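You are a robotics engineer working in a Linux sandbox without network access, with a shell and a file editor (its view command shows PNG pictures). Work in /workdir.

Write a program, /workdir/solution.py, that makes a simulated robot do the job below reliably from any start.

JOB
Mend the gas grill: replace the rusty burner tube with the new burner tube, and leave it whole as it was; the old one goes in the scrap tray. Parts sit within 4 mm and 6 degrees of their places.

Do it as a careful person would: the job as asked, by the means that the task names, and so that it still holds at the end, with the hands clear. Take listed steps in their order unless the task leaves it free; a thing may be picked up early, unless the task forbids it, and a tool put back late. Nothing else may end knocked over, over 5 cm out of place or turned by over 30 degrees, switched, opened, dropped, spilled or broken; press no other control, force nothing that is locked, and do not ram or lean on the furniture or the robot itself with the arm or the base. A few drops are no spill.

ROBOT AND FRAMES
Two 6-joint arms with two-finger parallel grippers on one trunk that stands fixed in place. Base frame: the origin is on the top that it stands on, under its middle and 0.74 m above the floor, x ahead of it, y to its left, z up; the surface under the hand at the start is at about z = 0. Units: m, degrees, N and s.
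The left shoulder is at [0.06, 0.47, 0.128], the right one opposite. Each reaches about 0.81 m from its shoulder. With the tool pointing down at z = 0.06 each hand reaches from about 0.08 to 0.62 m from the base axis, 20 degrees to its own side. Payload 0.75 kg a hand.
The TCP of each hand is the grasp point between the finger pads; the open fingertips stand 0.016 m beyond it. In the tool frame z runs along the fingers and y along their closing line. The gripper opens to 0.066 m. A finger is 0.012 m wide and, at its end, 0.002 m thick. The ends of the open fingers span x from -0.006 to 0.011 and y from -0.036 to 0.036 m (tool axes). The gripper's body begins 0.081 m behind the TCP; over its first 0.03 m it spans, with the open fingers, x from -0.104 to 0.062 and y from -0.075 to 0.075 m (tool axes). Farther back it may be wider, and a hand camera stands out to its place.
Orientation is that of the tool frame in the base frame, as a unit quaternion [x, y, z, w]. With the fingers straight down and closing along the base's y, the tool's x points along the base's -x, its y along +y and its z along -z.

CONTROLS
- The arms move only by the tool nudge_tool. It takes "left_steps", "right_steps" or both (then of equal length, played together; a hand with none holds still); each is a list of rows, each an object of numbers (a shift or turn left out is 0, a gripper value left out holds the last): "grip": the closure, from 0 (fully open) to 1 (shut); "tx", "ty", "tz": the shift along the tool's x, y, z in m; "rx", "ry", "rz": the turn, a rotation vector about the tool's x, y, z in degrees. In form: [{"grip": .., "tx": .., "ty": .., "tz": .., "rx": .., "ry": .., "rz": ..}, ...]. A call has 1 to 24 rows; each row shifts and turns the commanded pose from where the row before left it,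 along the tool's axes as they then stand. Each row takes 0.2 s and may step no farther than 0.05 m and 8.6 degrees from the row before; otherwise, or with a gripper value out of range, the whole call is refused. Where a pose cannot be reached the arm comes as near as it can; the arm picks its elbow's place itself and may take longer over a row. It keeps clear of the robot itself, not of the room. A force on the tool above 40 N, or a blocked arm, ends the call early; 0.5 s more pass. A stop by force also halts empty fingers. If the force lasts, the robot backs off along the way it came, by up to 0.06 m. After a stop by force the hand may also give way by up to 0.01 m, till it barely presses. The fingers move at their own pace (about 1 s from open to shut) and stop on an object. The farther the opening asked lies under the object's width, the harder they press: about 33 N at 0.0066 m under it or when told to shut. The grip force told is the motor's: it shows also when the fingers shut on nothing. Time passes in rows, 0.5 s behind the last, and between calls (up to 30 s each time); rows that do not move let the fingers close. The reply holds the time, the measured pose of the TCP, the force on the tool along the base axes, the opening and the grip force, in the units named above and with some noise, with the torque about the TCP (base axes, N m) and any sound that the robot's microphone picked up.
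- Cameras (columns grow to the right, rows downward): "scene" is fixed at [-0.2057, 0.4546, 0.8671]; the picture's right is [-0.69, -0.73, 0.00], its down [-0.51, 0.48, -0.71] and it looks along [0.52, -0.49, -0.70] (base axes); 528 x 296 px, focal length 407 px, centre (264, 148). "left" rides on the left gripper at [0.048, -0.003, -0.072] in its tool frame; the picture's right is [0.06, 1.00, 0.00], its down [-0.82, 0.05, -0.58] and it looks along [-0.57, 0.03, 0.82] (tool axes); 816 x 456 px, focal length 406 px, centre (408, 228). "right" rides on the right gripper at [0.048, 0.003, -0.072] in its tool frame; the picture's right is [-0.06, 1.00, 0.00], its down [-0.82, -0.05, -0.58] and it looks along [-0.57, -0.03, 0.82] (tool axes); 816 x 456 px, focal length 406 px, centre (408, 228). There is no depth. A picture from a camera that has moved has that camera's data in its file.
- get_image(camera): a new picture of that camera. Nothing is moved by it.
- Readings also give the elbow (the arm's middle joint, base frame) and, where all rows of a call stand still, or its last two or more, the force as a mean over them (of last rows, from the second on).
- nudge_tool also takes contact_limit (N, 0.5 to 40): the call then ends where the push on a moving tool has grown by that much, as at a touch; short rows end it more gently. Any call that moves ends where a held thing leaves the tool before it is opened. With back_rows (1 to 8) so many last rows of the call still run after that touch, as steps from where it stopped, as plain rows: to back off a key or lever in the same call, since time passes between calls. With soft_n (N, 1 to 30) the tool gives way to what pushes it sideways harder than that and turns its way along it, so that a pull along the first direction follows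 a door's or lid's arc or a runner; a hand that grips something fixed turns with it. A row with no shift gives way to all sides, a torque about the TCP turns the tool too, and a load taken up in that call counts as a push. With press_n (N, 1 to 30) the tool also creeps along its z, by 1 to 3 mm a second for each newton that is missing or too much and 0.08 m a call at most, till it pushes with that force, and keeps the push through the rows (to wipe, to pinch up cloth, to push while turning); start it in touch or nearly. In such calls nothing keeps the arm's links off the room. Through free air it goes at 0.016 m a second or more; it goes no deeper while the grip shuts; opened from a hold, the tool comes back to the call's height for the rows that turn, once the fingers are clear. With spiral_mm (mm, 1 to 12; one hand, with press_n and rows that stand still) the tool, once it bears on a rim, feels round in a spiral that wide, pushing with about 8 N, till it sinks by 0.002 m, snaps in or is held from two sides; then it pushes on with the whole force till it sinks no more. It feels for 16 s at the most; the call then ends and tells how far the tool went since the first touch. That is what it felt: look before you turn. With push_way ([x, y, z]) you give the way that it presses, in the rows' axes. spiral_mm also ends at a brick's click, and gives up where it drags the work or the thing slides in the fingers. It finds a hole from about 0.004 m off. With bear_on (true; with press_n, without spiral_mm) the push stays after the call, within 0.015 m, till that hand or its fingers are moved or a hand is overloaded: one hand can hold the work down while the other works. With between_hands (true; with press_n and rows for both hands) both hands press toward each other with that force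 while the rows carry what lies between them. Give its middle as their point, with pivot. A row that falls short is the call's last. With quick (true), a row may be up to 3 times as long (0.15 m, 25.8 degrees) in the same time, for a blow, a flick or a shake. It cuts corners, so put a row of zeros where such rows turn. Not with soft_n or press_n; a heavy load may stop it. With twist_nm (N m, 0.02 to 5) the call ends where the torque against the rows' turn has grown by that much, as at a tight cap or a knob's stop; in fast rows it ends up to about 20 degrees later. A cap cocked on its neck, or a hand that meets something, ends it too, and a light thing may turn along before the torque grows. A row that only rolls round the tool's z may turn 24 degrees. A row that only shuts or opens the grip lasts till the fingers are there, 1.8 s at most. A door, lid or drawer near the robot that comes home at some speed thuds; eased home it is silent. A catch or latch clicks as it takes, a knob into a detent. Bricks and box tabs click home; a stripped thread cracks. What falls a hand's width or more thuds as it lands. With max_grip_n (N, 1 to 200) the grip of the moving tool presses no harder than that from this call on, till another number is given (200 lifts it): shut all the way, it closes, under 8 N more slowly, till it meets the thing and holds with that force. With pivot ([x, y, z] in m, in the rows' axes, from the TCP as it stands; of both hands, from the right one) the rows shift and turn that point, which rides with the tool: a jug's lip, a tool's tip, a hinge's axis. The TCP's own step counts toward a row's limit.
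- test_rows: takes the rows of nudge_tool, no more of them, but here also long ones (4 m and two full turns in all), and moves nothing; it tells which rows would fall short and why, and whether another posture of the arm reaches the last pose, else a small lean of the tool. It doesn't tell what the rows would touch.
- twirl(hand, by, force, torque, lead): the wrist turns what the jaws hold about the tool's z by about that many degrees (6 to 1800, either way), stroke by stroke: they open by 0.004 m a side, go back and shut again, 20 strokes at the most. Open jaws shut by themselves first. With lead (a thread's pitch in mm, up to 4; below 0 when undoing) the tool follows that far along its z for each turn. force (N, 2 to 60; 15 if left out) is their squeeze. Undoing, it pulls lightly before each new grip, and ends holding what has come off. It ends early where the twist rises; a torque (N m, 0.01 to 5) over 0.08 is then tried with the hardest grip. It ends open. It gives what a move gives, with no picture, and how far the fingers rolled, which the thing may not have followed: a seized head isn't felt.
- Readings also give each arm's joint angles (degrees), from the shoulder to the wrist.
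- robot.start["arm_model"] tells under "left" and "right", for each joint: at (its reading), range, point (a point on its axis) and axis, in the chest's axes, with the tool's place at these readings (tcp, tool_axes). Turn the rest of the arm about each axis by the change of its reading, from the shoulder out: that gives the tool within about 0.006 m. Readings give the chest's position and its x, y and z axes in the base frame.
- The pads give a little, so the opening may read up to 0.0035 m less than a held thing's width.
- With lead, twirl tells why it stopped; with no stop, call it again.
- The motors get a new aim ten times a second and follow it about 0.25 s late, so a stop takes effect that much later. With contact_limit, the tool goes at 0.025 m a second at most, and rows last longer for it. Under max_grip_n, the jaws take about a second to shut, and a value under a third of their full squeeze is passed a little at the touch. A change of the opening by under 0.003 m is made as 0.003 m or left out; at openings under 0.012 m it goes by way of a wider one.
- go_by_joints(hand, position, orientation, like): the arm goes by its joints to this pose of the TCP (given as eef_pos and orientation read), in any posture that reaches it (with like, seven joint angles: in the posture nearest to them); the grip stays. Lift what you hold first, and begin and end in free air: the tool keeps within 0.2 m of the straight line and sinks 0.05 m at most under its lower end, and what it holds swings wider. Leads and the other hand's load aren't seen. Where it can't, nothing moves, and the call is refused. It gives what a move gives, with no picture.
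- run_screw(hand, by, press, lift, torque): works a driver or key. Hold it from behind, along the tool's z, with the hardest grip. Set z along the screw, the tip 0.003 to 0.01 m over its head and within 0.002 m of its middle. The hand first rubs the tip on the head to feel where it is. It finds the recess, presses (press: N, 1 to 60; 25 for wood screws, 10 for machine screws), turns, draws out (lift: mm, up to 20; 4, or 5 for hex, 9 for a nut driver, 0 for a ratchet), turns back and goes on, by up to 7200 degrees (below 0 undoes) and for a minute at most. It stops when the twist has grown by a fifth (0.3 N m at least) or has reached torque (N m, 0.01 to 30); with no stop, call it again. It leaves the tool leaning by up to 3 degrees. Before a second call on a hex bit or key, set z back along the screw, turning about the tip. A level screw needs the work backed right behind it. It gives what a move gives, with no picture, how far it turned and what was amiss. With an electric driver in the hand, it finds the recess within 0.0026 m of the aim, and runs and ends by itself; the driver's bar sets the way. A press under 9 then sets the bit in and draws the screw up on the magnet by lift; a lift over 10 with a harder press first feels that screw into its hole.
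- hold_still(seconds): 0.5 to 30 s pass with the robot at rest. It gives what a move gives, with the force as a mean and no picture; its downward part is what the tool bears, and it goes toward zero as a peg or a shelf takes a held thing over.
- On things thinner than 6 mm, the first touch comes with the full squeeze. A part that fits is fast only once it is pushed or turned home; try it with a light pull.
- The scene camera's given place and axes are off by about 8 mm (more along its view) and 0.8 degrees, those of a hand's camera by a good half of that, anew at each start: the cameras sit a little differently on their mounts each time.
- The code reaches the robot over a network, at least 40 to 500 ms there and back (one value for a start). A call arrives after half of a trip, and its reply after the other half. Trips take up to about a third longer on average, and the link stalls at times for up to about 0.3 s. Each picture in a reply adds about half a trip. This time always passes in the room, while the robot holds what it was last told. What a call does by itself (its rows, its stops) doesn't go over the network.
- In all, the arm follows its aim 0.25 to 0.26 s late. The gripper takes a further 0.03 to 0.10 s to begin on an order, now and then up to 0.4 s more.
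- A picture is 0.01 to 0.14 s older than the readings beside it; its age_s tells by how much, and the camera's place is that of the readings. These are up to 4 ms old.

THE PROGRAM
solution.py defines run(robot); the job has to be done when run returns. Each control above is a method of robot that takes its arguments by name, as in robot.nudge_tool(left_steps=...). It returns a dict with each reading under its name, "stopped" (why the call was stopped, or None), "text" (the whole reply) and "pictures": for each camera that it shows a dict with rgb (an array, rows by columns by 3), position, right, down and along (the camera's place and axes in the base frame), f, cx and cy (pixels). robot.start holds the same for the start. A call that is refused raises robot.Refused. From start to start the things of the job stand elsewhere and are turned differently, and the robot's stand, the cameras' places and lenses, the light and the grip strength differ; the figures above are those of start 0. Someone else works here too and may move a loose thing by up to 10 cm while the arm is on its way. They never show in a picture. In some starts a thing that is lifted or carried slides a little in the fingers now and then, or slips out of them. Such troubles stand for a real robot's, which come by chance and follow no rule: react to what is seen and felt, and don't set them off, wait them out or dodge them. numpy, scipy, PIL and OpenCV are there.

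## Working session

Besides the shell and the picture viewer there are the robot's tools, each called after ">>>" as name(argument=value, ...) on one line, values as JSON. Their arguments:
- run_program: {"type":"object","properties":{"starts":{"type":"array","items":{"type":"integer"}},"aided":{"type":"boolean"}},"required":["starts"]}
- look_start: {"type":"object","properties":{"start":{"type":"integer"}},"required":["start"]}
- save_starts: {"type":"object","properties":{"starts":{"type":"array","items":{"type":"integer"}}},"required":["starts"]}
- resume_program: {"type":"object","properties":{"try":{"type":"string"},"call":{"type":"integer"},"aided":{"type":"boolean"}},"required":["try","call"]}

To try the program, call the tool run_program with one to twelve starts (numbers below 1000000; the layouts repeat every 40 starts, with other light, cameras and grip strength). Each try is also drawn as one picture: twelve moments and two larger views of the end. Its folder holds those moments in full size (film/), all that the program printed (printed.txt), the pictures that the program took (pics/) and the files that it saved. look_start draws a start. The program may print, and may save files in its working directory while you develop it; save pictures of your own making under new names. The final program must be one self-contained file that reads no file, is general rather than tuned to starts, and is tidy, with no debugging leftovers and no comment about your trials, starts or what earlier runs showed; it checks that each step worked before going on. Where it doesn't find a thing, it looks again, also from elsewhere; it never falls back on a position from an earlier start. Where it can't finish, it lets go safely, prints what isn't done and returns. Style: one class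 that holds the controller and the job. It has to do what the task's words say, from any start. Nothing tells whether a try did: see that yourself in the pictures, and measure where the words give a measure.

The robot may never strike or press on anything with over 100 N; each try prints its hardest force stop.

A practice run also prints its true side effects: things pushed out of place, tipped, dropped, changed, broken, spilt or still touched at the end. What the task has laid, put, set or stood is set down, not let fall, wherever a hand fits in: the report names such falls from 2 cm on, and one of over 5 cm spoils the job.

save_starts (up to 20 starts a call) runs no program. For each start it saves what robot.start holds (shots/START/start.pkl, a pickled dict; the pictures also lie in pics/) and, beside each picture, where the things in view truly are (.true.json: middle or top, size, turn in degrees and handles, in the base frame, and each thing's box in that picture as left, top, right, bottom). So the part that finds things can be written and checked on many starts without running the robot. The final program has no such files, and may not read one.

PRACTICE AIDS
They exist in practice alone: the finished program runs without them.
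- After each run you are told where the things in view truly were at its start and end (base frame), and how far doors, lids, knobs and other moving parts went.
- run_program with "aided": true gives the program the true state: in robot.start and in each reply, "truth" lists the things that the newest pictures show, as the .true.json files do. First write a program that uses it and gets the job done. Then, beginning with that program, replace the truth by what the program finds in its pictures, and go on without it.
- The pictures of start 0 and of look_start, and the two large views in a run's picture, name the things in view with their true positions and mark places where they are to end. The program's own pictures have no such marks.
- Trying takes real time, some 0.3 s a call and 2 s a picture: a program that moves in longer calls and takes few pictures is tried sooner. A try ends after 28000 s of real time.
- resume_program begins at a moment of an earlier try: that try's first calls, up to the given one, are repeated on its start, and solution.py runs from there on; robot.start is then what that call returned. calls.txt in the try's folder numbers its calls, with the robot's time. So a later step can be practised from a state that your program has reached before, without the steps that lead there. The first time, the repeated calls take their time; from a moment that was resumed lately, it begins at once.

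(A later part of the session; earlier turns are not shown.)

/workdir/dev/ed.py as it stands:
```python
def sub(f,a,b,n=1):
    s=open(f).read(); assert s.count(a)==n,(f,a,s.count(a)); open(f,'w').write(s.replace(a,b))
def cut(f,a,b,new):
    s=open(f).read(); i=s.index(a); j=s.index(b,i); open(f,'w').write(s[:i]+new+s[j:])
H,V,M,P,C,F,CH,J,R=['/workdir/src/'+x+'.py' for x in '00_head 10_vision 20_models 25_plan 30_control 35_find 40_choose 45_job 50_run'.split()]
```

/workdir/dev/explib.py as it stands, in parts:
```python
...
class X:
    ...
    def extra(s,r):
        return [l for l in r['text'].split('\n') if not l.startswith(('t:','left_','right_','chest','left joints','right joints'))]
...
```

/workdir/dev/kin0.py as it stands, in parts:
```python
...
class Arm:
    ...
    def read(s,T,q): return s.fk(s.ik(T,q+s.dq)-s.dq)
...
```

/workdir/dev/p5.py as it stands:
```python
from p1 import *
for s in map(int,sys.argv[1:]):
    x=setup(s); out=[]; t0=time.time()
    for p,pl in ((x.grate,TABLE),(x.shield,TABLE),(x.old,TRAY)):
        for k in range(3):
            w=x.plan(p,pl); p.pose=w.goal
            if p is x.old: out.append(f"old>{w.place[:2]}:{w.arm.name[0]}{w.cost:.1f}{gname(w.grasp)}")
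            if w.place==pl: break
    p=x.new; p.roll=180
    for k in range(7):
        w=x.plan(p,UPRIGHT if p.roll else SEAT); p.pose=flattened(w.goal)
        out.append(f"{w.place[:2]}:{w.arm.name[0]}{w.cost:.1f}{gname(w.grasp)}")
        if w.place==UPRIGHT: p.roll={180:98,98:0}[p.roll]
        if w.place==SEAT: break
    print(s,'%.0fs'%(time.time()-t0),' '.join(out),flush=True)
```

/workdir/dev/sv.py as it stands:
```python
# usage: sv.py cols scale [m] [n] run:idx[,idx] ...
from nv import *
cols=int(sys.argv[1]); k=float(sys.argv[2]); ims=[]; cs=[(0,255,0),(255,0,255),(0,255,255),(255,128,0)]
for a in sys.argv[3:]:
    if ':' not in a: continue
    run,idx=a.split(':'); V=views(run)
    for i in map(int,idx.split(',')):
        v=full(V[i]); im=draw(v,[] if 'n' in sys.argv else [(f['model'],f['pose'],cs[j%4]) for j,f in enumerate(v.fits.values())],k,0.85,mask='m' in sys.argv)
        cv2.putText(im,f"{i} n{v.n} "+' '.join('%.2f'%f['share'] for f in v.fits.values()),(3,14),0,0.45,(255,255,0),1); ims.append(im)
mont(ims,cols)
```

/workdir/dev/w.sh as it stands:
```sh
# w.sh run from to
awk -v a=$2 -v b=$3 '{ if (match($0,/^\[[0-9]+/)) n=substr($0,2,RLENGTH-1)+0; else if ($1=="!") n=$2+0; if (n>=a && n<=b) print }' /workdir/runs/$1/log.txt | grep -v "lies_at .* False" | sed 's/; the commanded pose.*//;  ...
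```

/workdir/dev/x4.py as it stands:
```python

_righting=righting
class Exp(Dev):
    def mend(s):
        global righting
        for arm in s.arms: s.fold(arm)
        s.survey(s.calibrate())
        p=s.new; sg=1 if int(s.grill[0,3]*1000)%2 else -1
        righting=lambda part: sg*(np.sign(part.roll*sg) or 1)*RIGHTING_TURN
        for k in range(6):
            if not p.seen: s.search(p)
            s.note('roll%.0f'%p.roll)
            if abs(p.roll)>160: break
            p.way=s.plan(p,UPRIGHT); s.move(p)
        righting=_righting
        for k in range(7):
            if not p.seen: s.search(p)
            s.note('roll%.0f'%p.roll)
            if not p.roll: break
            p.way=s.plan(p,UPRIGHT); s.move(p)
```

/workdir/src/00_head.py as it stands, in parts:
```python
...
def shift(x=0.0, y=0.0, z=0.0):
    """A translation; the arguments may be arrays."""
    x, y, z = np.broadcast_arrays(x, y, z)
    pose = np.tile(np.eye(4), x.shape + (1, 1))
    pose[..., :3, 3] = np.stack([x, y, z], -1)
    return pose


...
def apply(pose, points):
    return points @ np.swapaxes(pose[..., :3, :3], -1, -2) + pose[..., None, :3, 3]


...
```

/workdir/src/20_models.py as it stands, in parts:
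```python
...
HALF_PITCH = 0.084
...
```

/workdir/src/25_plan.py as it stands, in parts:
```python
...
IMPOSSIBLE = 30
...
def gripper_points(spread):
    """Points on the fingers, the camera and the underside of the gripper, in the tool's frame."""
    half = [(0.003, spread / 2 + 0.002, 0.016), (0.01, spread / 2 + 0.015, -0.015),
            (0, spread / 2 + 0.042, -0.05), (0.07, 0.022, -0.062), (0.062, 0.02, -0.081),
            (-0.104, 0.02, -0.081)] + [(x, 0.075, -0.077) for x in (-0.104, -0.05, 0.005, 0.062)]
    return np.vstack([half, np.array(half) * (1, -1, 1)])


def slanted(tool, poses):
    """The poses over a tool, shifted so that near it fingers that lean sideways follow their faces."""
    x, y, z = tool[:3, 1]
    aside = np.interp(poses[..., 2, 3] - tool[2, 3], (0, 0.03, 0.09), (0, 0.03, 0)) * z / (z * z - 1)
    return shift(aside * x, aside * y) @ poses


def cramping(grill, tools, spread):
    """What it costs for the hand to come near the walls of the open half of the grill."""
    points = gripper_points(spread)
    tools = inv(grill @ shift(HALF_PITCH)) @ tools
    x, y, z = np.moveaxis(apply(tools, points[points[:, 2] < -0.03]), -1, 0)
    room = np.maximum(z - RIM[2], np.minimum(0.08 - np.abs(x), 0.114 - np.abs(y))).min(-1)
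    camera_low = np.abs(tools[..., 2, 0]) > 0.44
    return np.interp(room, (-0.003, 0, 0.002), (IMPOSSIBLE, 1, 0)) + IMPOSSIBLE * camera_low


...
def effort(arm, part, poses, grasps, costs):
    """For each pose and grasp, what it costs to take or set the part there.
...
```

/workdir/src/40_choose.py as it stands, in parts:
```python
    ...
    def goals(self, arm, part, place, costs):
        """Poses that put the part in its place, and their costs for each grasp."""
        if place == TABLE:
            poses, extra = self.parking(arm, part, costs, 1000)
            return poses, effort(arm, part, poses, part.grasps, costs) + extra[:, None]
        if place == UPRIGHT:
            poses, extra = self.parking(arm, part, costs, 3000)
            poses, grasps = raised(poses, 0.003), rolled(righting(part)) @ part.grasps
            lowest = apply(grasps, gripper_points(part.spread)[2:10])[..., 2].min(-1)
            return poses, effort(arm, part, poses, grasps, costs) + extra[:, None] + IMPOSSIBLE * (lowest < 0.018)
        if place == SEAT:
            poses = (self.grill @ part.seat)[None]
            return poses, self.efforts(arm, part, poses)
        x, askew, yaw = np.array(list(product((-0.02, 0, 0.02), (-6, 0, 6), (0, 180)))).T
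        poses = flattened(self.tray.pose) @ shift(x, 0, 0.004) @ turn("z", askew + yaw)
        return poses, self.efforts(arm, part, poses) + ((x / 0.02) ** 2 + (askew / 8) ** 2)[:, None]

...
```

```bash
cd /workdir/dev; python - <<'E'
exec(open('/workdir/dev/ed.py').read())
sub(P,'''def slanted(tool''','''def body_points(spread):
    points = gripper_points(spread)
    return points[points[:, 2] < -0.03]


def slanted(tool''')
sub(P,'''    points = gripper_points(spread)
    tools = inv(grill @ shift(HALF_PITCH)) @ tools
    x, y, z = np.moveaxis(apply(tools, points[points[:, 2] < -0.03]), -1, 0)
''','''    tools = inv(grill @ shift(HALF_PITCH)) @ tools
    x, y, z = np.moveaxis(apply(tools, body_points(spread)), -1, 0)
''')
sub(CH,'''            lowest = apply(grasps, gripper_points(part.spread)[2:10])[..., 2].min(-1)
            return poses, effort(arm, part, poses, grasps, costs) + extra[:, None] + IMPOSSIBLE * (lowest < 0.018)
''','''            too_low = apply(grasps, body_points(part.spread))[..., 2].min(-1) < 0.016
            return poses, effort(arm, part, poses, grasps, costs) + extra[:, None] + IMPOSSIBLE * too_low
''')
E
export OMP_NUM_THREADS=1; (timeout 500 python p5.py 0 1 2 3 4 5 6 7 > /tmp/a.txt 2>&1 & timeout 500 python p5.py 8 9 10 11 12 13 14 15 > /tmp/b.txt 2>&1; wait); cat /tmp/a.txt /tmp/b.txt
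```

```text
0 19s old>tr:r2.3(-90 p0 r-8 y0) ta:r8.3(-90 p0 r8 y0) up:r4.1(-90 p0 r-24 y0) up:r4.4(-87 p6 r-24 y0) se:r1.7(-90 p18 r0 y0)
1 13s old>tr:r6.3(+89 p14 r3 y-0) up:r4.3(-90 p0 r-24 y0) up:r4.1(-90 p0 r-24 y0) se:r6.7(+89 p14 r3 y-0)
2 15s old>ta:l5.7(+90 p18 r0 y-0) old>tr:r0.9(+90 p14 r0 y-0) up:r4.2(+87 p6 r24 y-0) up:r4.4(+90 p0 r24 y-0) ta:r4.8(-90 p7 r0 y0) se:l1.7(+90 p18 r0 y-0)
3 27s old>tr:r0.3(+90 p7 r0 y-0) ta:r10.0(-90 p0 r4 y0) up:r5.0(-90 p0 r-24 y0) ta:r9.1(-90 p28 r0 y0) up:r5.0(-87 p6 r-24 y0) se:r2.5(-90 p14 r0 y0)
4 18s old>tr:r1.5(+90 p18 r0 y-0) ta:r8.1(+91 p7 r-5 y-0) up:r4.6(+90 p0 r24 y-0) up:r5.0(+90 p0 r24 y-0) se:r1.8(+90 p18 r0 y-0)
5 14s old>ta:l4.5(+90 p18 r0 y-0) old>tr:r0.3(-91 p14 r3 y0) up:r4.5(+90 p0 r24 y-0) up:r4.1(-90 p0 r-24 y0) ta:r4.6(-91 p14 r3 y0) se:l1.7(+90 p18 r0 y-0)
6 17s old>tr:r0.1(+90 p0 r0 y-0) up:r9.0(-90 p0 r-24 y-8) ta:r12.8(+90 p0 r-16 y-0) up:r6.5(+87 p6 r24 y-0) se:r0.6(+90 p0 r0 y-0)
7 14s old>ta:l7.1(+90 p0 r-8 y-0) old>tr:r0.4(+90 p0 r0 y-0) up:r4.3(-90 p0 r-24 y0) up:r4.1(-90 p0 r-24 y0) ta:r5.2(-90 p7 r0 y0) se:l2.2(+90 p18 r0 y-0)
8 11s old>tr:r3.2(+90 p0 r8 y-0) up:r5.6(-90 p0 r-24 y0) up:r7.4(-90 p0 r-24 y0) se:r3.0(-90 p0 r-8 y0)
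9 25s old>tr:r0.5(+90 p14 r0 y-0) up:r12.8(-90 p0 r-24 y0) ta:r14.2(-92 p7 r16 y0) up:r6.4(-87 p6 r-24 y0) ta:r8.2(-94 p14 r16 y1) se:r1.5(+90 p18 r0 y-0)
10 15s old>ta:l6.1(+90 p18 r0 y-0) old>tr:r1.4(+91 p14 r-3 y-0) up:r5.0(+90 p0 r24 y-0) up:r4.7(-90 p0 r-24 y0) ta:r4.5(-91 p14 r3 y0) se:l1.1(+90 p18 r0 y-0)
11 10s old>tr:r1.8(+90 p0 r8 y-0) up:r6.4(+87 p6 r24 y-0) up:r5.1(+90 p0 r24 y-0) se:r1.9(+90 p0 r8 y-0)
12 10s old>tr:r3.4(-90 p0 r-8 y0) up:r4.4(+90 p0 r24 y-0) up:r4.3(+90 p0 r24 y-0) se:r3.4(+90 p0 r8 y-0)
13 14s old>ta:l4.0(+90 p18 r0 y-0) old>tr:r0.2(-91 p14 r3 y0) up:r4.7(+90 p0 r24 y-0) up:r5.0(+90 p0 r24 y-0) ta:r4.2(+91 p7 r-5 y-0) se:l0.8(+90 p18 r0 y-0)
14 15s old>ta:l4.6(+90 p7 r0 y-0) old>tr:r0.8(+91 p7 r-5 y-0) up:r5.5(+87 p6 r24 y-0) up:r4.3(+87 p6 r24 y-0) ta:r3.7(+90 p0 r4 y-0) se:l0.8(+90 p0 r-4 y-0)
15 15s old>ta:l3.2(+90 p14 r0 y-0) old>tr:r0.1(-90 p7 r0 y0) up:r4.3(+87 p6 r24 y-0) up:r4.3(+87 p6 r24 y-0) ta:r3.4(+90 p0 r0 y-0) se:l0.6(+90 p18 r0 y-0)
```

```bash
cd /workdir; cat src/*.py dev/devtail.py dev/x4.py > solution.py
```

```text
(no output)
```

>>> run_program(starts=[1,2,7,13], aided=true)

```text
start 1: the program ran to its end; ended at 706 s after 300 calls; force stops 0; side effects: none; picture: runs/028_start1/film.png
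truly, at the start (base frame, m): gas grill middle [0.228, 0.184, 0.064], turned -82.0 degrees; burner tube middle [0.238, 0.27, 0.058], turned -82.0 degrees; heat shield middle [0.234, 0.269, 0.088], turned -82.0 degrees; grill grate middle [0.234, 0.269, 0.116], turned -82.0 degrees; burner tube middle [0.193, -0.117, 0.013], turned -96.0 degrees; heat shield middle [0.258, 0.103, 0.088], turned -82.0 degrees; grill grate middle [0.258, 0.103, 0.116], turned -82.0 degrees; rusty burner tube middle [0.262, 0.104, 0.058], turned -82.0 degrees; scrap tray top [0.3, -0.285, 0.004], turned -90.0 degrees; scrap tray middle [0.3, -0.285, 0.014], turned -90.0 degrees
truly, at the end (base frame, m): gas grill middle [0.228, 0.184, 0.064], turned -82.0 degrees; burner tube middle [0.238, 0.27, 0.058], turned -82.0 degrees; heat shield middle [0.234, 0.269, 0.088], turned -82.0 degrees; grill grate middle [0.234, 0.269, 0.116], turned -82.0 degrees; burner tube middle [0.241, -0.15, 0.013], turned -90.0 degrees; heat shield middle [0.258, 0.103, 0.088], turned -82.0 degrees; grill grate middle [0.258, 0.103, 0.116], turned -82.0 degrees; rusty burner tube middle [0.262, 0.104, 0.058], turned -82.0 degrees; scrap tray top [0.3, -0.285, 0.004], turned -90.0 degrees; scrap tray middle [0.3, -0.285, 0.014], turned -90.0 degrees; leaflet middle [0.615, -0.297, 0.133], turned -100.0 degrees
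DONE calls 300 views 71 t 705.9 real 636 cpu 144 | 57:roll0, 88:roll0, 119:unseen new, 123:roll98, !138:stopped in row 13 (right, 144:roll0, 175:unseen new, 179:roll98, 209:unseen new, 213:roll179, 213:roll179, 220:unseen new, 226:roll179, 256:unseen new, 260:roll98, 294:unseen new, 298:roll0

start 2: the program ran to its end; ended at 381 s after 129 calls; force stops 0; side effects: none; picture: runs/028_start2/film.png
truly, at the start (base frame, m): gas grill middle [0.356, 0.182, 0.064], turned -85.0 degrees; burner tube middle [0.371, 0.267, 0.058], turned -85.0 degrees; heat shield middle [0.367, 0.267, 0.088], turned -85.0 degrees; grill grate middle [0.367, 0.267, 0.116], turned -85.0 degrees; burner tube middle [0.305, -0.112, 0.013], turned -76.0 degrees; heat shield middle [0.38, 0.1, 0.088], turned -85.0 degrees; grill grate middle [0.38, 0.1, 0.116], turned -85.0 degrees; rusty burner tube middle [0.384, 0.1, 0.058], turned -85.0 degrees; scrap tray top [0.35, -0.285, 0.004], turned -90.0 degrees; scrap tray middle [0.35, -0.285, 0.014], turned -90.0 degrees
truly, at the end (base frame, m): gas grill middle [0.356, 0.182, 0.064], turned -85.0 degrees; burner tube middle [0.371, 0.267, 0.058], turned -85.0 degrees; heat shield middle [0.367, 0.267, 0.088], turned -85.0 degrees; grill grate middle [0.367, 0.267, 0.116], turned -85.0 degrees; burner tube middle [0.131, -0.174, 0.013], turned 1.0 degrees; heat shield middle [0.38, 0.1, 0.088], turned -85.0 degrees; grill grate middle [0.38, 0.1, 0.116], turned -85.0 degrees; rusty burner tube middle [0.384, 0.1, 0.058], turned -85.0 degrees; scrap tray top [0.35, -0.285, 0.004], turned -90.0 degrees; scrap tray middle [0.35, -0.285, 0.014], turned -90.0 degrees; leaflet middle [0.647, -0.283, 0.133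], turned -97.0 degrees
FAIL Stuck('the new tube is nowhere to be seen') calls 129 views 35 t 381.4 real 397 cpu 147 | 57:roll0, 89:unseen new, 94:unseen new, 97:unseen new, 101:unseen new, 104:unseen new, 107:unseen new, 110:unseen new, 113:unseen new, 118:unseen new, 121:unseen new, 124:unseen new, 127:unseen new

start 7: the program ran to its end; ended at 774 s after 254 calls; force stops 0; side effects: none; picture: runs/028_start7/film.png
truly, at the start (base frame, m): gas grill middle [0.388, 0.238, 0.064], turned -43.0 degrees; burner tube middle [0.341, 0.311, 0.058], turned -43.0 degrees; heat shield middle [0.338, 0.308, 0.088], turned -43.0 degrees; grill grate middle [0.338, 0.308, 0.116], turned -43.0 degrees; burner tube middle [0.302, -0.115, 0.013], turned 113.0 degrees; heat shield middle [0.462, 0.195, 0.088], turned -43.0 degrees; grill grate middle [0.462, 0.195, 0.116], turned -43.0 degrees; rusty burner tube middle [0.465, 0.198, 0.058], turned -43.0 degrees; scrap tray top [0.35, -0.285, 0.004], turned -90.0 degrees; scrap tray middle [0.35, -0.285, 0.014], turned -90.0 degrees; leaflet middle [0.638, -0.255, 0.133], turned -88.0 degrees
truly, at the end (base frame, m): gas grill middle [0.388, 0.238, 0.064], turned -43.0 degrees; heat shield middle [0.338, 0.308, 0.088], turned -43.0 degrees; grill grate middle [0.338, 0.308, 0.116], turned -43.0 degrees; burner tube middle [0.251, -0.029, 0.013], turned -44.0 degrees; heat shield middle [0.462, 0.195, 0.088], turned -43.0 degrees; grill grate middle [0.462, 0.195, 0.116], turned -43.0 degrees; scrap tray top [0.35, -0.285, 0.004], turned -90.0 degrees; scrap tray middle [0.35, -0.285, 0.014], turned -90.0 degrees
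DONE calls 254 views 62 t 773.6 real 697 cpu 185 | 57:roll0, 91:unseen new, 95:unseen new, 98:unseen new, 102:unseen new, 105:roll98, 133:unseen new, 137:unseen new, 140:roll179, 140:roll179, 146:unseen new, 152:roll179, 182:unseen new, 185:roll113, 188:unseen new, 191:roll112, 221:roll113, 227:unseen new, 233:roll110, 239:unseen new, 245:roll110, 251:unseen new

start 13: the program ran to its end; ended at 403 s after 135 calls; force stops 0; side effects: none; picture: runs/028_start13/film.png
truly, at the start (base frame, m): gas grill middle [0.447, 0.142, 0.064], turned -126.0 degrees; burner tube middle [0.515, 0.196, 0.058], turned -126.0 degrees; heat shield middle [0.512, 0.199, 0.088], turned -126.0 degrees; grill grate middle [0.512, 0.199, 0.116], turned -126.0 degrees; burner tube middle [0.282, -0.214, 0.013], turned -64.0 degrees; heat shield middle [0.412, 0.063, 0.088], turned -126.0 degrees; grill grate middle [0.412, 0.063, 0.116], turned -126.0 degrees; rusty burner tube middle [0.415, 0.061, 0.058], turned -126.0 degrees; scrap tray top [0.35, -0.385, 0.004], turned -90.0 degrees; scrap tray middle [0.35, -0.385, 0.014], turned -90.0 degrees; leaflet middle [0.662, -0.362, 0.133], turned -80.0 degrees
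truly, at the end (base frame, m): gas grill middle [0.447, 0.142, 0.064], turned -126.0 degrees; burner tube middle [0.515, 0.196, 0.058], turned -126.0 degrees; heat shield middle [0.512, 0.199, 0.088], turned -126.0 degrees; grill grate middle [0.512, 0.199, 0.116], turned -126.0 degrees; burner tube middle [0.427, -0.531, 0.013], turned -91.0 degrees; heat shield middle [0.412, 0.063, 0.088], turned -126.0 degrees; grill grate middle [0.412, 0.063, 0.116], turned -126.0 degrees; rusty burner tube middle [0.415, 0.061, 0.058], turned -126.0 degrees; scrap tray top [0.35, -0.385, 0.004], turned -90.0 degrees; scrap tray middle [0.35, -0.385, 0.014], turned -90.0 degrees; leaflet middle [0.662, -0.362, 0.133], turned -80.0 degrees
FAIL Stuck('the new tube is nowhere to be seen') calls 135 views 36 t 403.4 real 434 cpu 153 | 63:roll0, 94:unseen new, 99:unseen new, 102:unseen new, 106:unseen new, 110:unseen new, 113:unseen new, 116:unseen new, 119:unseen new, 124:unseen new, 127:unseen new, 130:unseen new, 133:unseen new
```

```bash
cd /workdir; bash dev/w.sh 028_start1 57 146 190 | grep -v "settle\|touch miss"; for r in 2 13; do bash dev/w.sh 028_start$r 57 100 190 | grep -v "settle\|touch miss"; done
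```

```text
[57 v16] recognise scrap tray True (0.296 -0.281 0.001 yaw 91 tilt 0.5) roll 0 TRUE err [-4.3 4.3 0.9] yaw 1 tilt 0
[57 v16] recognise new tube True (0.191 -0.113 -0.000 yaw -96 tilt 1.0) roll 0 TRUE err [-1.6 3.9 -0.3] yaw 0 tilt 0
[57 v16] PLAN new tube upright -> table right 8.2 (+90 p0 r0 y0) (0.315 -0.160 0.000 yaw -90 tilt 0.0)
[62 v17] recognise new tube True 0.93/172 (0.192 -0.113 0.000 yaw -96 tilt 0.6) roll 0 [ 0.4 1. 0.7 -0.1 -0.7 -0.2] TRUE err [-0.6 3.6 0.4] yaw 0 tilt 0
[65 v18] recognise new tube True 0.93/182 (0.193 -0.114 0.000 yaw -96 tilt 0.4) roll 0 [ 0.3 0.4 -0.4 0.3 0.2 -0.1] TRUE err [-0.3 3.2 0. ] yaw 0 tilt 0
[69 v18] grip True 0.93/182 op 0.0213
[70 v19] in hand 0.92/163 op 0.0213 slide [-0.4 0.3 0.3 0. -0.1 0.1] skew 0.0 at (0.193 -0.114 0.000 yaw -96 tilt 0.2) F [1.2 1. 7.5] TRUE err [-0.3 2.1 0. ] yaw 0 tilt 0
[73 v20] in hand 0.92/164 op 0.0213 slide [ 0. 0.1 -0.1 0.1 -0. -0. ] skew 0.0 at (0.188 -0.114 0.141 yaw -96 tilt 0.3) F [ 0.2 1.2 -4.1] TRUE err [-0.4 2.7 -0.5] yaw 0 tilt 0
[78 v21] in hand 0.91/163 op 0.0213 slide [ 0. -0. 0. 0. -0. 0.] skew 0.0 at (0.312 -0.162 0.148 yaw -90 tilt 0.4) F [-1.5 -2.1 -2.2] TRUE err [-0.3 3.3 -0.9] yaw 1 tilt 0
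[81 v22] in hand 0.92/164 op 0.0213 slide [-0. -0.1 0.1 -0.1 0. -0. ] skew 0.0 at (0.314 -0.158 0.016 yaw -90 tilt 0.3) F [0.2 0.4 0.7] TRUE err [-0.6 3.4 -0.6] yaw 0 tilt 0
[88 v23] recognise new tube True 0.96/177 (0.313 -0.160 0.000 yaw -90 tilt 0.5) roll 0 [-0.5 -0.4 0.3 -0.4 0.1 -0.1] TRUE err [-0.4 4.2 0.2] yaw 1 tilt 0
[88 v23] PLAN new tube upright -> upright right 6.2 (+93 p6 r-24 y-0) (0.195 -0.175 0.003 yaw 90 tilt 0.0)
[91 v24] recognise new tube True 0.95/155 (0.313 -0.160 -0.000 yaw -90 tilt 0.7) roll 0 [-0.2 -0.4 -0.4 -0.1 0.2 -0.1] TRUE err [-0.8 4.3 -0.2] yaw 1 tilt 0
[94 v25] recognise new tube True 0.92/161 (0.314 -0.160 -0.000 yaw -90 tilt 0.5) roll 0 [ 0.4 0.6 0. 0.2 -0.4 -0. ] TRUE err [-0.2 4. -0.1] yaw 1 tilt 0
[98 v25] grip True 0.92/161 op 0.0211
[99 v26] in hand 0.89/135 op 0.0211 slide [-0.4 -0.1 0.4 -0. 0.2 0.1] skew 0.0 at (0.314 -0.160 -0.000 yaw -90 tilt 0.5) F [-0.4 2.3 6.3] TRUE err [-1.4 3. -0.4] yaw 1 tilt 0
[102 v27] in hand 0.86/131 op 0.0211 slide [ 0.1 0.2 -0.1 0.2 -0.1 0.1] skew 0.0 at (0.310 -0.159 0.143 yaw -89 tilt 1.0) F [ 0.7 3.1 -2.9] TRUE err [-0.2 3.1 -0.4] yaw 1 tilt 1
[109 v28] in hand 0.89/148 op 0.0209 slide [ 0.2 -0.2 -0.2 -0. -2.2 -0.1] skew 0.7 at (0.200 -0.175 0.149 yaw 90 tilt 2.8) F [-1. -2.2 -2.2] TRUE err [-0.1 2.4 -0.2] yaw 3 tilt 63
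[112 v29] in hand 0.86/142 op 0.0209 slide [ 0. 0.2 -0.1 -0. -0.4 -0.1] skew 1.2 at (0.197 -0.175 0.019 yaw 90 tilt 1.5) F [ 1.1 0.3 -0.2] TRUE err [-1.2 1.8 0.8] yaw 2 tilt 65
[119 v30] recognise new tube False 0.37/34 
[123 v31] recognise new tube True 0.81/153 (0.195 -0.162 -0.003 yaw 88 tilt 0.2) roll 98 [14.1 0.8 -6.4 -0.2 -0.2 -1.9] TRUE err [-1.5 3.8 -3.3] yaw -1 tilt 99
[123 v31] PLAN new tube upright -> upright right 6.6 (-90 p0 r24 y0) (0.225 -0.160 0.003 yaw 90 tilt 0.0)
[126 v32] recognise new tube True 0.77/101 (0.197 -0.163 -0.002 yaw 88 tilt 0.0) roll 98 [-1.2 -2.2 1.3 0.2 0. -0. ] TRUE err [ 0.7 2.5 -1.9] yaw -1 tilt 99
[129 v33] recognise new tube True 0.95/81 (0.197 -0.164 -0.001 yaw 88 tilt 0.3) roll 98 [-0.7 0.1 1.4 0.2 0. 0.2] TRUE err [ 0.6 1.8 -0.5] yaw -1 tilt 99
[135 v33] grip True 0.95/81 op 0.0211
[136 v34] in hand 0.91/64 op 0.0211 slide [ 0.9 0.1 0.1 -0. -0.2 -0.2] skew 0.0 at (0.196 -0.163 -0.000 yaw 88 tilt 0.5) F [-0.4 -1.6 0. ] TRUE err [-0.5 1.8 -0.1] yaw 0 tilt 100
 ! 138 nudge_tool stopped in row 13 (right hand): the held thing left the tool
[144 v35] recognise new tube True 0.72/213 (0.202 -0.099 -0.001 yaw 79 tilt 0.1) roll 0 [63.9 -3. -0.9 -0.4 0.2 -9. ] TRUE err [-3.4 3.6 -0.7] yaw 0 tilt 0
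[144 v35] PLAN new tube upright -> upright right 5.7 (-90 p0 r24 y0) (0.210 -0.160 0.003 yaw 90 tilt 0.0)
[57 v16] recognise scrap tray True (0.344 -0.285 0.002 yaw 90 tilt 0.9) roll 0 TRUE err [-6.1 -0.5 1.7] yaw -0 tilt 0
[57 v16] recognise new tube True (0.303 -0.111 -0.002 yaw -77 tilt 0.8) roll 0 TRUE err [-1.6 1.2 -1.9] yaw -1 tilt 0
[57 v16] PLAN new tube upright -> upright right 5.3 (+87 p6 r24 y-0) (0.120 -0.175 0.003 yaw 180 tilt 0.0)
[62 v17] recognise new tube True 0.89/165 (0.306 -0.114 0.001 yaw -77 tilt 0.4) roll 0 [ 4. 1.3 2.5 -0.5 -0.5 -0.2] TRUE err [ 0.6 -2.3 0.5] yaw -1 tilt 0
[65 v18] recognise new tube True 0.87/169 (0.307 -0.116 0.001 yaw -77 tilt 0.2) roll 0 [ 2. 0.7 0.2 0.2 -0.5 -0.2] TRUE err [ 1.6 -3.9 0.7] yaw -1 tilt 0
[70 v18] grip True 0.87/169 op 0.0209
[71 v19] in hand 0.89/156 op 0.0209 slide [ 0.6 -0.1 -0.1 -0.1 0.3 -0.4] skew 0.0 at (0.306 -0.117 0.001 yaw -77 tilt 0.1) F [-0.1 -1.5 5.2] TRUE err [ 1.5 -3.8 0.8] yaw -1 tilt 0
[74 v20] in hand 0.87/152 op 0.0209 slide [-0.2 0.1 -0.1 0.1 0.5 -0.1] skew 0.0 at (0.302 -0.119 0.144 yaw -77 tilt 0.1) F [ 0.3 0.5 -4. ] TRUE err [-0. -2.5 0.8] yaw -1 tilt 1
[79 v21] in hand 0.86/153 op 0.0209 slide [ 0.2 0.1 -0. 0.2 -0.6 0.2] skew 0.0 at (0.121 -0.171 0.147 yaw -180 tilt 0.2) F [ 1.9 3.4 -1. ] TRUE err [-0.5 0.1 -0.5] yaw -1 tilt 65
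[82 v22] in hand 0.88/155 op 0.0209 slide [-0.2 -0.3 0.1 -0.3 0.3 -0.2] skew 0.0 at (0.121 -0.173 0.020 yaw 180 tilt 0.7) F [ 1.3 0.4 -0.3] TRUE err [-0.6 -0.3 0.5] yaw -1 tilt 65
[89 v23] recognise new tube False 0.56/65 
[94 v24] recognise new tube False 0.72/179 
[97 v25] recognise new tube False 0.68/149 
[59 v16] recognise scrap tray False 
[59 v16] recognise scrap tray True (0.361 -0.375 -0.002 yaw 91 tilt 0.5) roll 0 TRUE err [11.4 10.4 -2.1] yaw 1 tilt 0
[59 v16] recognise new tube False 
[59 v16] recognise new tube False 
[59 v16] recognise new tube False 
[59 v16] recognise new tube False 
[59 v16] recognise new tube False 
[59 v16] recognise new tube False 0.17/30 
[63 v17] recognise new tube True 0.81/124 (0.287 -0.207 0.002 yaw -63 tilt 1.5) roll 0 TRUE err [5. 6.8 2.3] yaw 1 tilt 0
[63 v17] PLAN new tube upright -> upright right 4.6 (+90 p0 r24 y-0) (0.435 -0.520 0.003 yaw 90 tilt 0.0)
[66 v18] recognise new tube True 0.88/174 (0.289 -0.207 0.003 yaw -64 tilt 0.4) roll 0 [ 1.2 2.1 0.4 0.7 -1.2 -0.2] TRUE err [7.1 6.9 2.6] yaw 0 tilt 0
[69 v19] recognise new tube True 0.89/174 (0.290 -0.209 0.001 yaw -64 tilt 0.7) roll 0 [ 1.8 -0.3 -1.1 0.3 -0.4 -0.2] TRUE err [7.6 5.1 1.5] yaw 0 tilt 0
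[74 v19] grip True 0.89/174 op 0.0208
[75 v20] in hand 0.85/145 op 0.0208 slide [ 0.3 -0.4 0.3 -0.2 -0.3 -0.4] skew 0.0 at (0.289 -0.209 0.001 yaw -64 tilt 0.7) F [-0.7 -1.1 1.8] TRUE err [8. 4.4 1.3] yaw 0 tilt 0
[78 v21] in hand 0.82/143 op 0.0208 slide [-0.4 0.2 -0.1 0.2 0.9 -0.1] skew 0.0 at (0.285 -0.210 0.144 yaw -63 tilt 0.7) F [ 0. -0.1 -2.5] TRUE err [6.9 5.2 2.6] yaw 1 tilt 1
[84 v22] in hand 0.85/148 op 0.0208 slide [ 0.3 0. 0.1 0.1 -0.8 0.1] skew 0.0 at (0.437 -0.519 0.141 yaw 90 tilt 2.2) F [ 3.3 -2. -1.3] TRUE err [8.2 1.1 2.1] yaw 4 tilt 67
[87 v23] in hand 0.79/134 op 0.0208 slide [ 0. -0.2 0.2 -0.3 -0.4 -0.4] skew 0.0 at (0.432 -0.518 0.018 yaw 90 tilt 1.0) F [ 1.4 -0.6 0.3] TRUE err [8.7 1. 2.2] yaw 4 tilt 66
[94 v24] recognise new tube False 0.53/47 
[99 v25] recognise new tube False 0.65/162 
```

```bash
cd /workdir/dev; python sv.py 3 0.6 028_start2:21,22,23,24,25,26 028_start13:22,23,24,25,26,27
```

```text
(no output)
```

```bash
cd /workdir; ls; ls dev src; wc -l src/*.py; ls -d */ | head -30; ls runs 2>/dev/null | tail -20
```

```text
dev
pics
runs
shots
solution.py
src
start0
dev:
Ts005.pkl
a.png
an1.py
b.png
b.sh
bench.pkl
bm.py
bm2.py
bm3.py
bodyb.pkl
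c1.py
c2.py
crop.py
devtail.py
dv.py
e1.py
e10.py
e2.py
e3.py
e4.py
e5.py
e6.py
e7.py
e8.py
e9.py
ed.py
explib.py
f1.py
f2.py
f3.py
f4.py
f5.py
f6.py
f7.py
kin0.py
l1.py
lm.py
m0.png
m12.png
m24.png
m36.png
mk.py
mont.py
nv.py
o0.txt
o1.txt
old.py
p1.py
p2.py
p3.py
p4.py
p5.py
r1.py
r2.py
r3.py
reach.py
s1.py
s2.py
s3.py
sv.py
t1.py
t10.py
t11.py
t12.py
t2.py
t3.py
t4.py
t5.py
t6.py
t7.py
t8.py
t9.py
tab.py
tab.txt
tab2.py
top.py
tubep.pkl
vis0.py
vis1.py
w.sh
x1.py
x2.py
x3.py
x3a.py
x4.py
z1.py

src:
00_head.py
10_vision.py
20_models.py
25_plan.py
30_control.py
35_find.py
40_choose.py
45_job.py
50_run.py
  133 src/00_head.py
  264 src/10_vision.py
  328 src/20_models.py
  239 src/25_plan.py
  259 src/30_control.py
  118 src/35_find.py
  114 src/40_choose.py
  285 src/45_job.py
    8 src/50_run.py
 1748 total
dev/
pics/
runs/
shots/
src/
start0/
026_start106
026_start111
026_start115
026_start94
027_start120
027_start121
027_start122
027_start123
027_start124
027_start125
027_start126
027_start127
027_start128
027_start129
027_start130
027_start131
028_start1
028_start13
028_start2
028_start7
```

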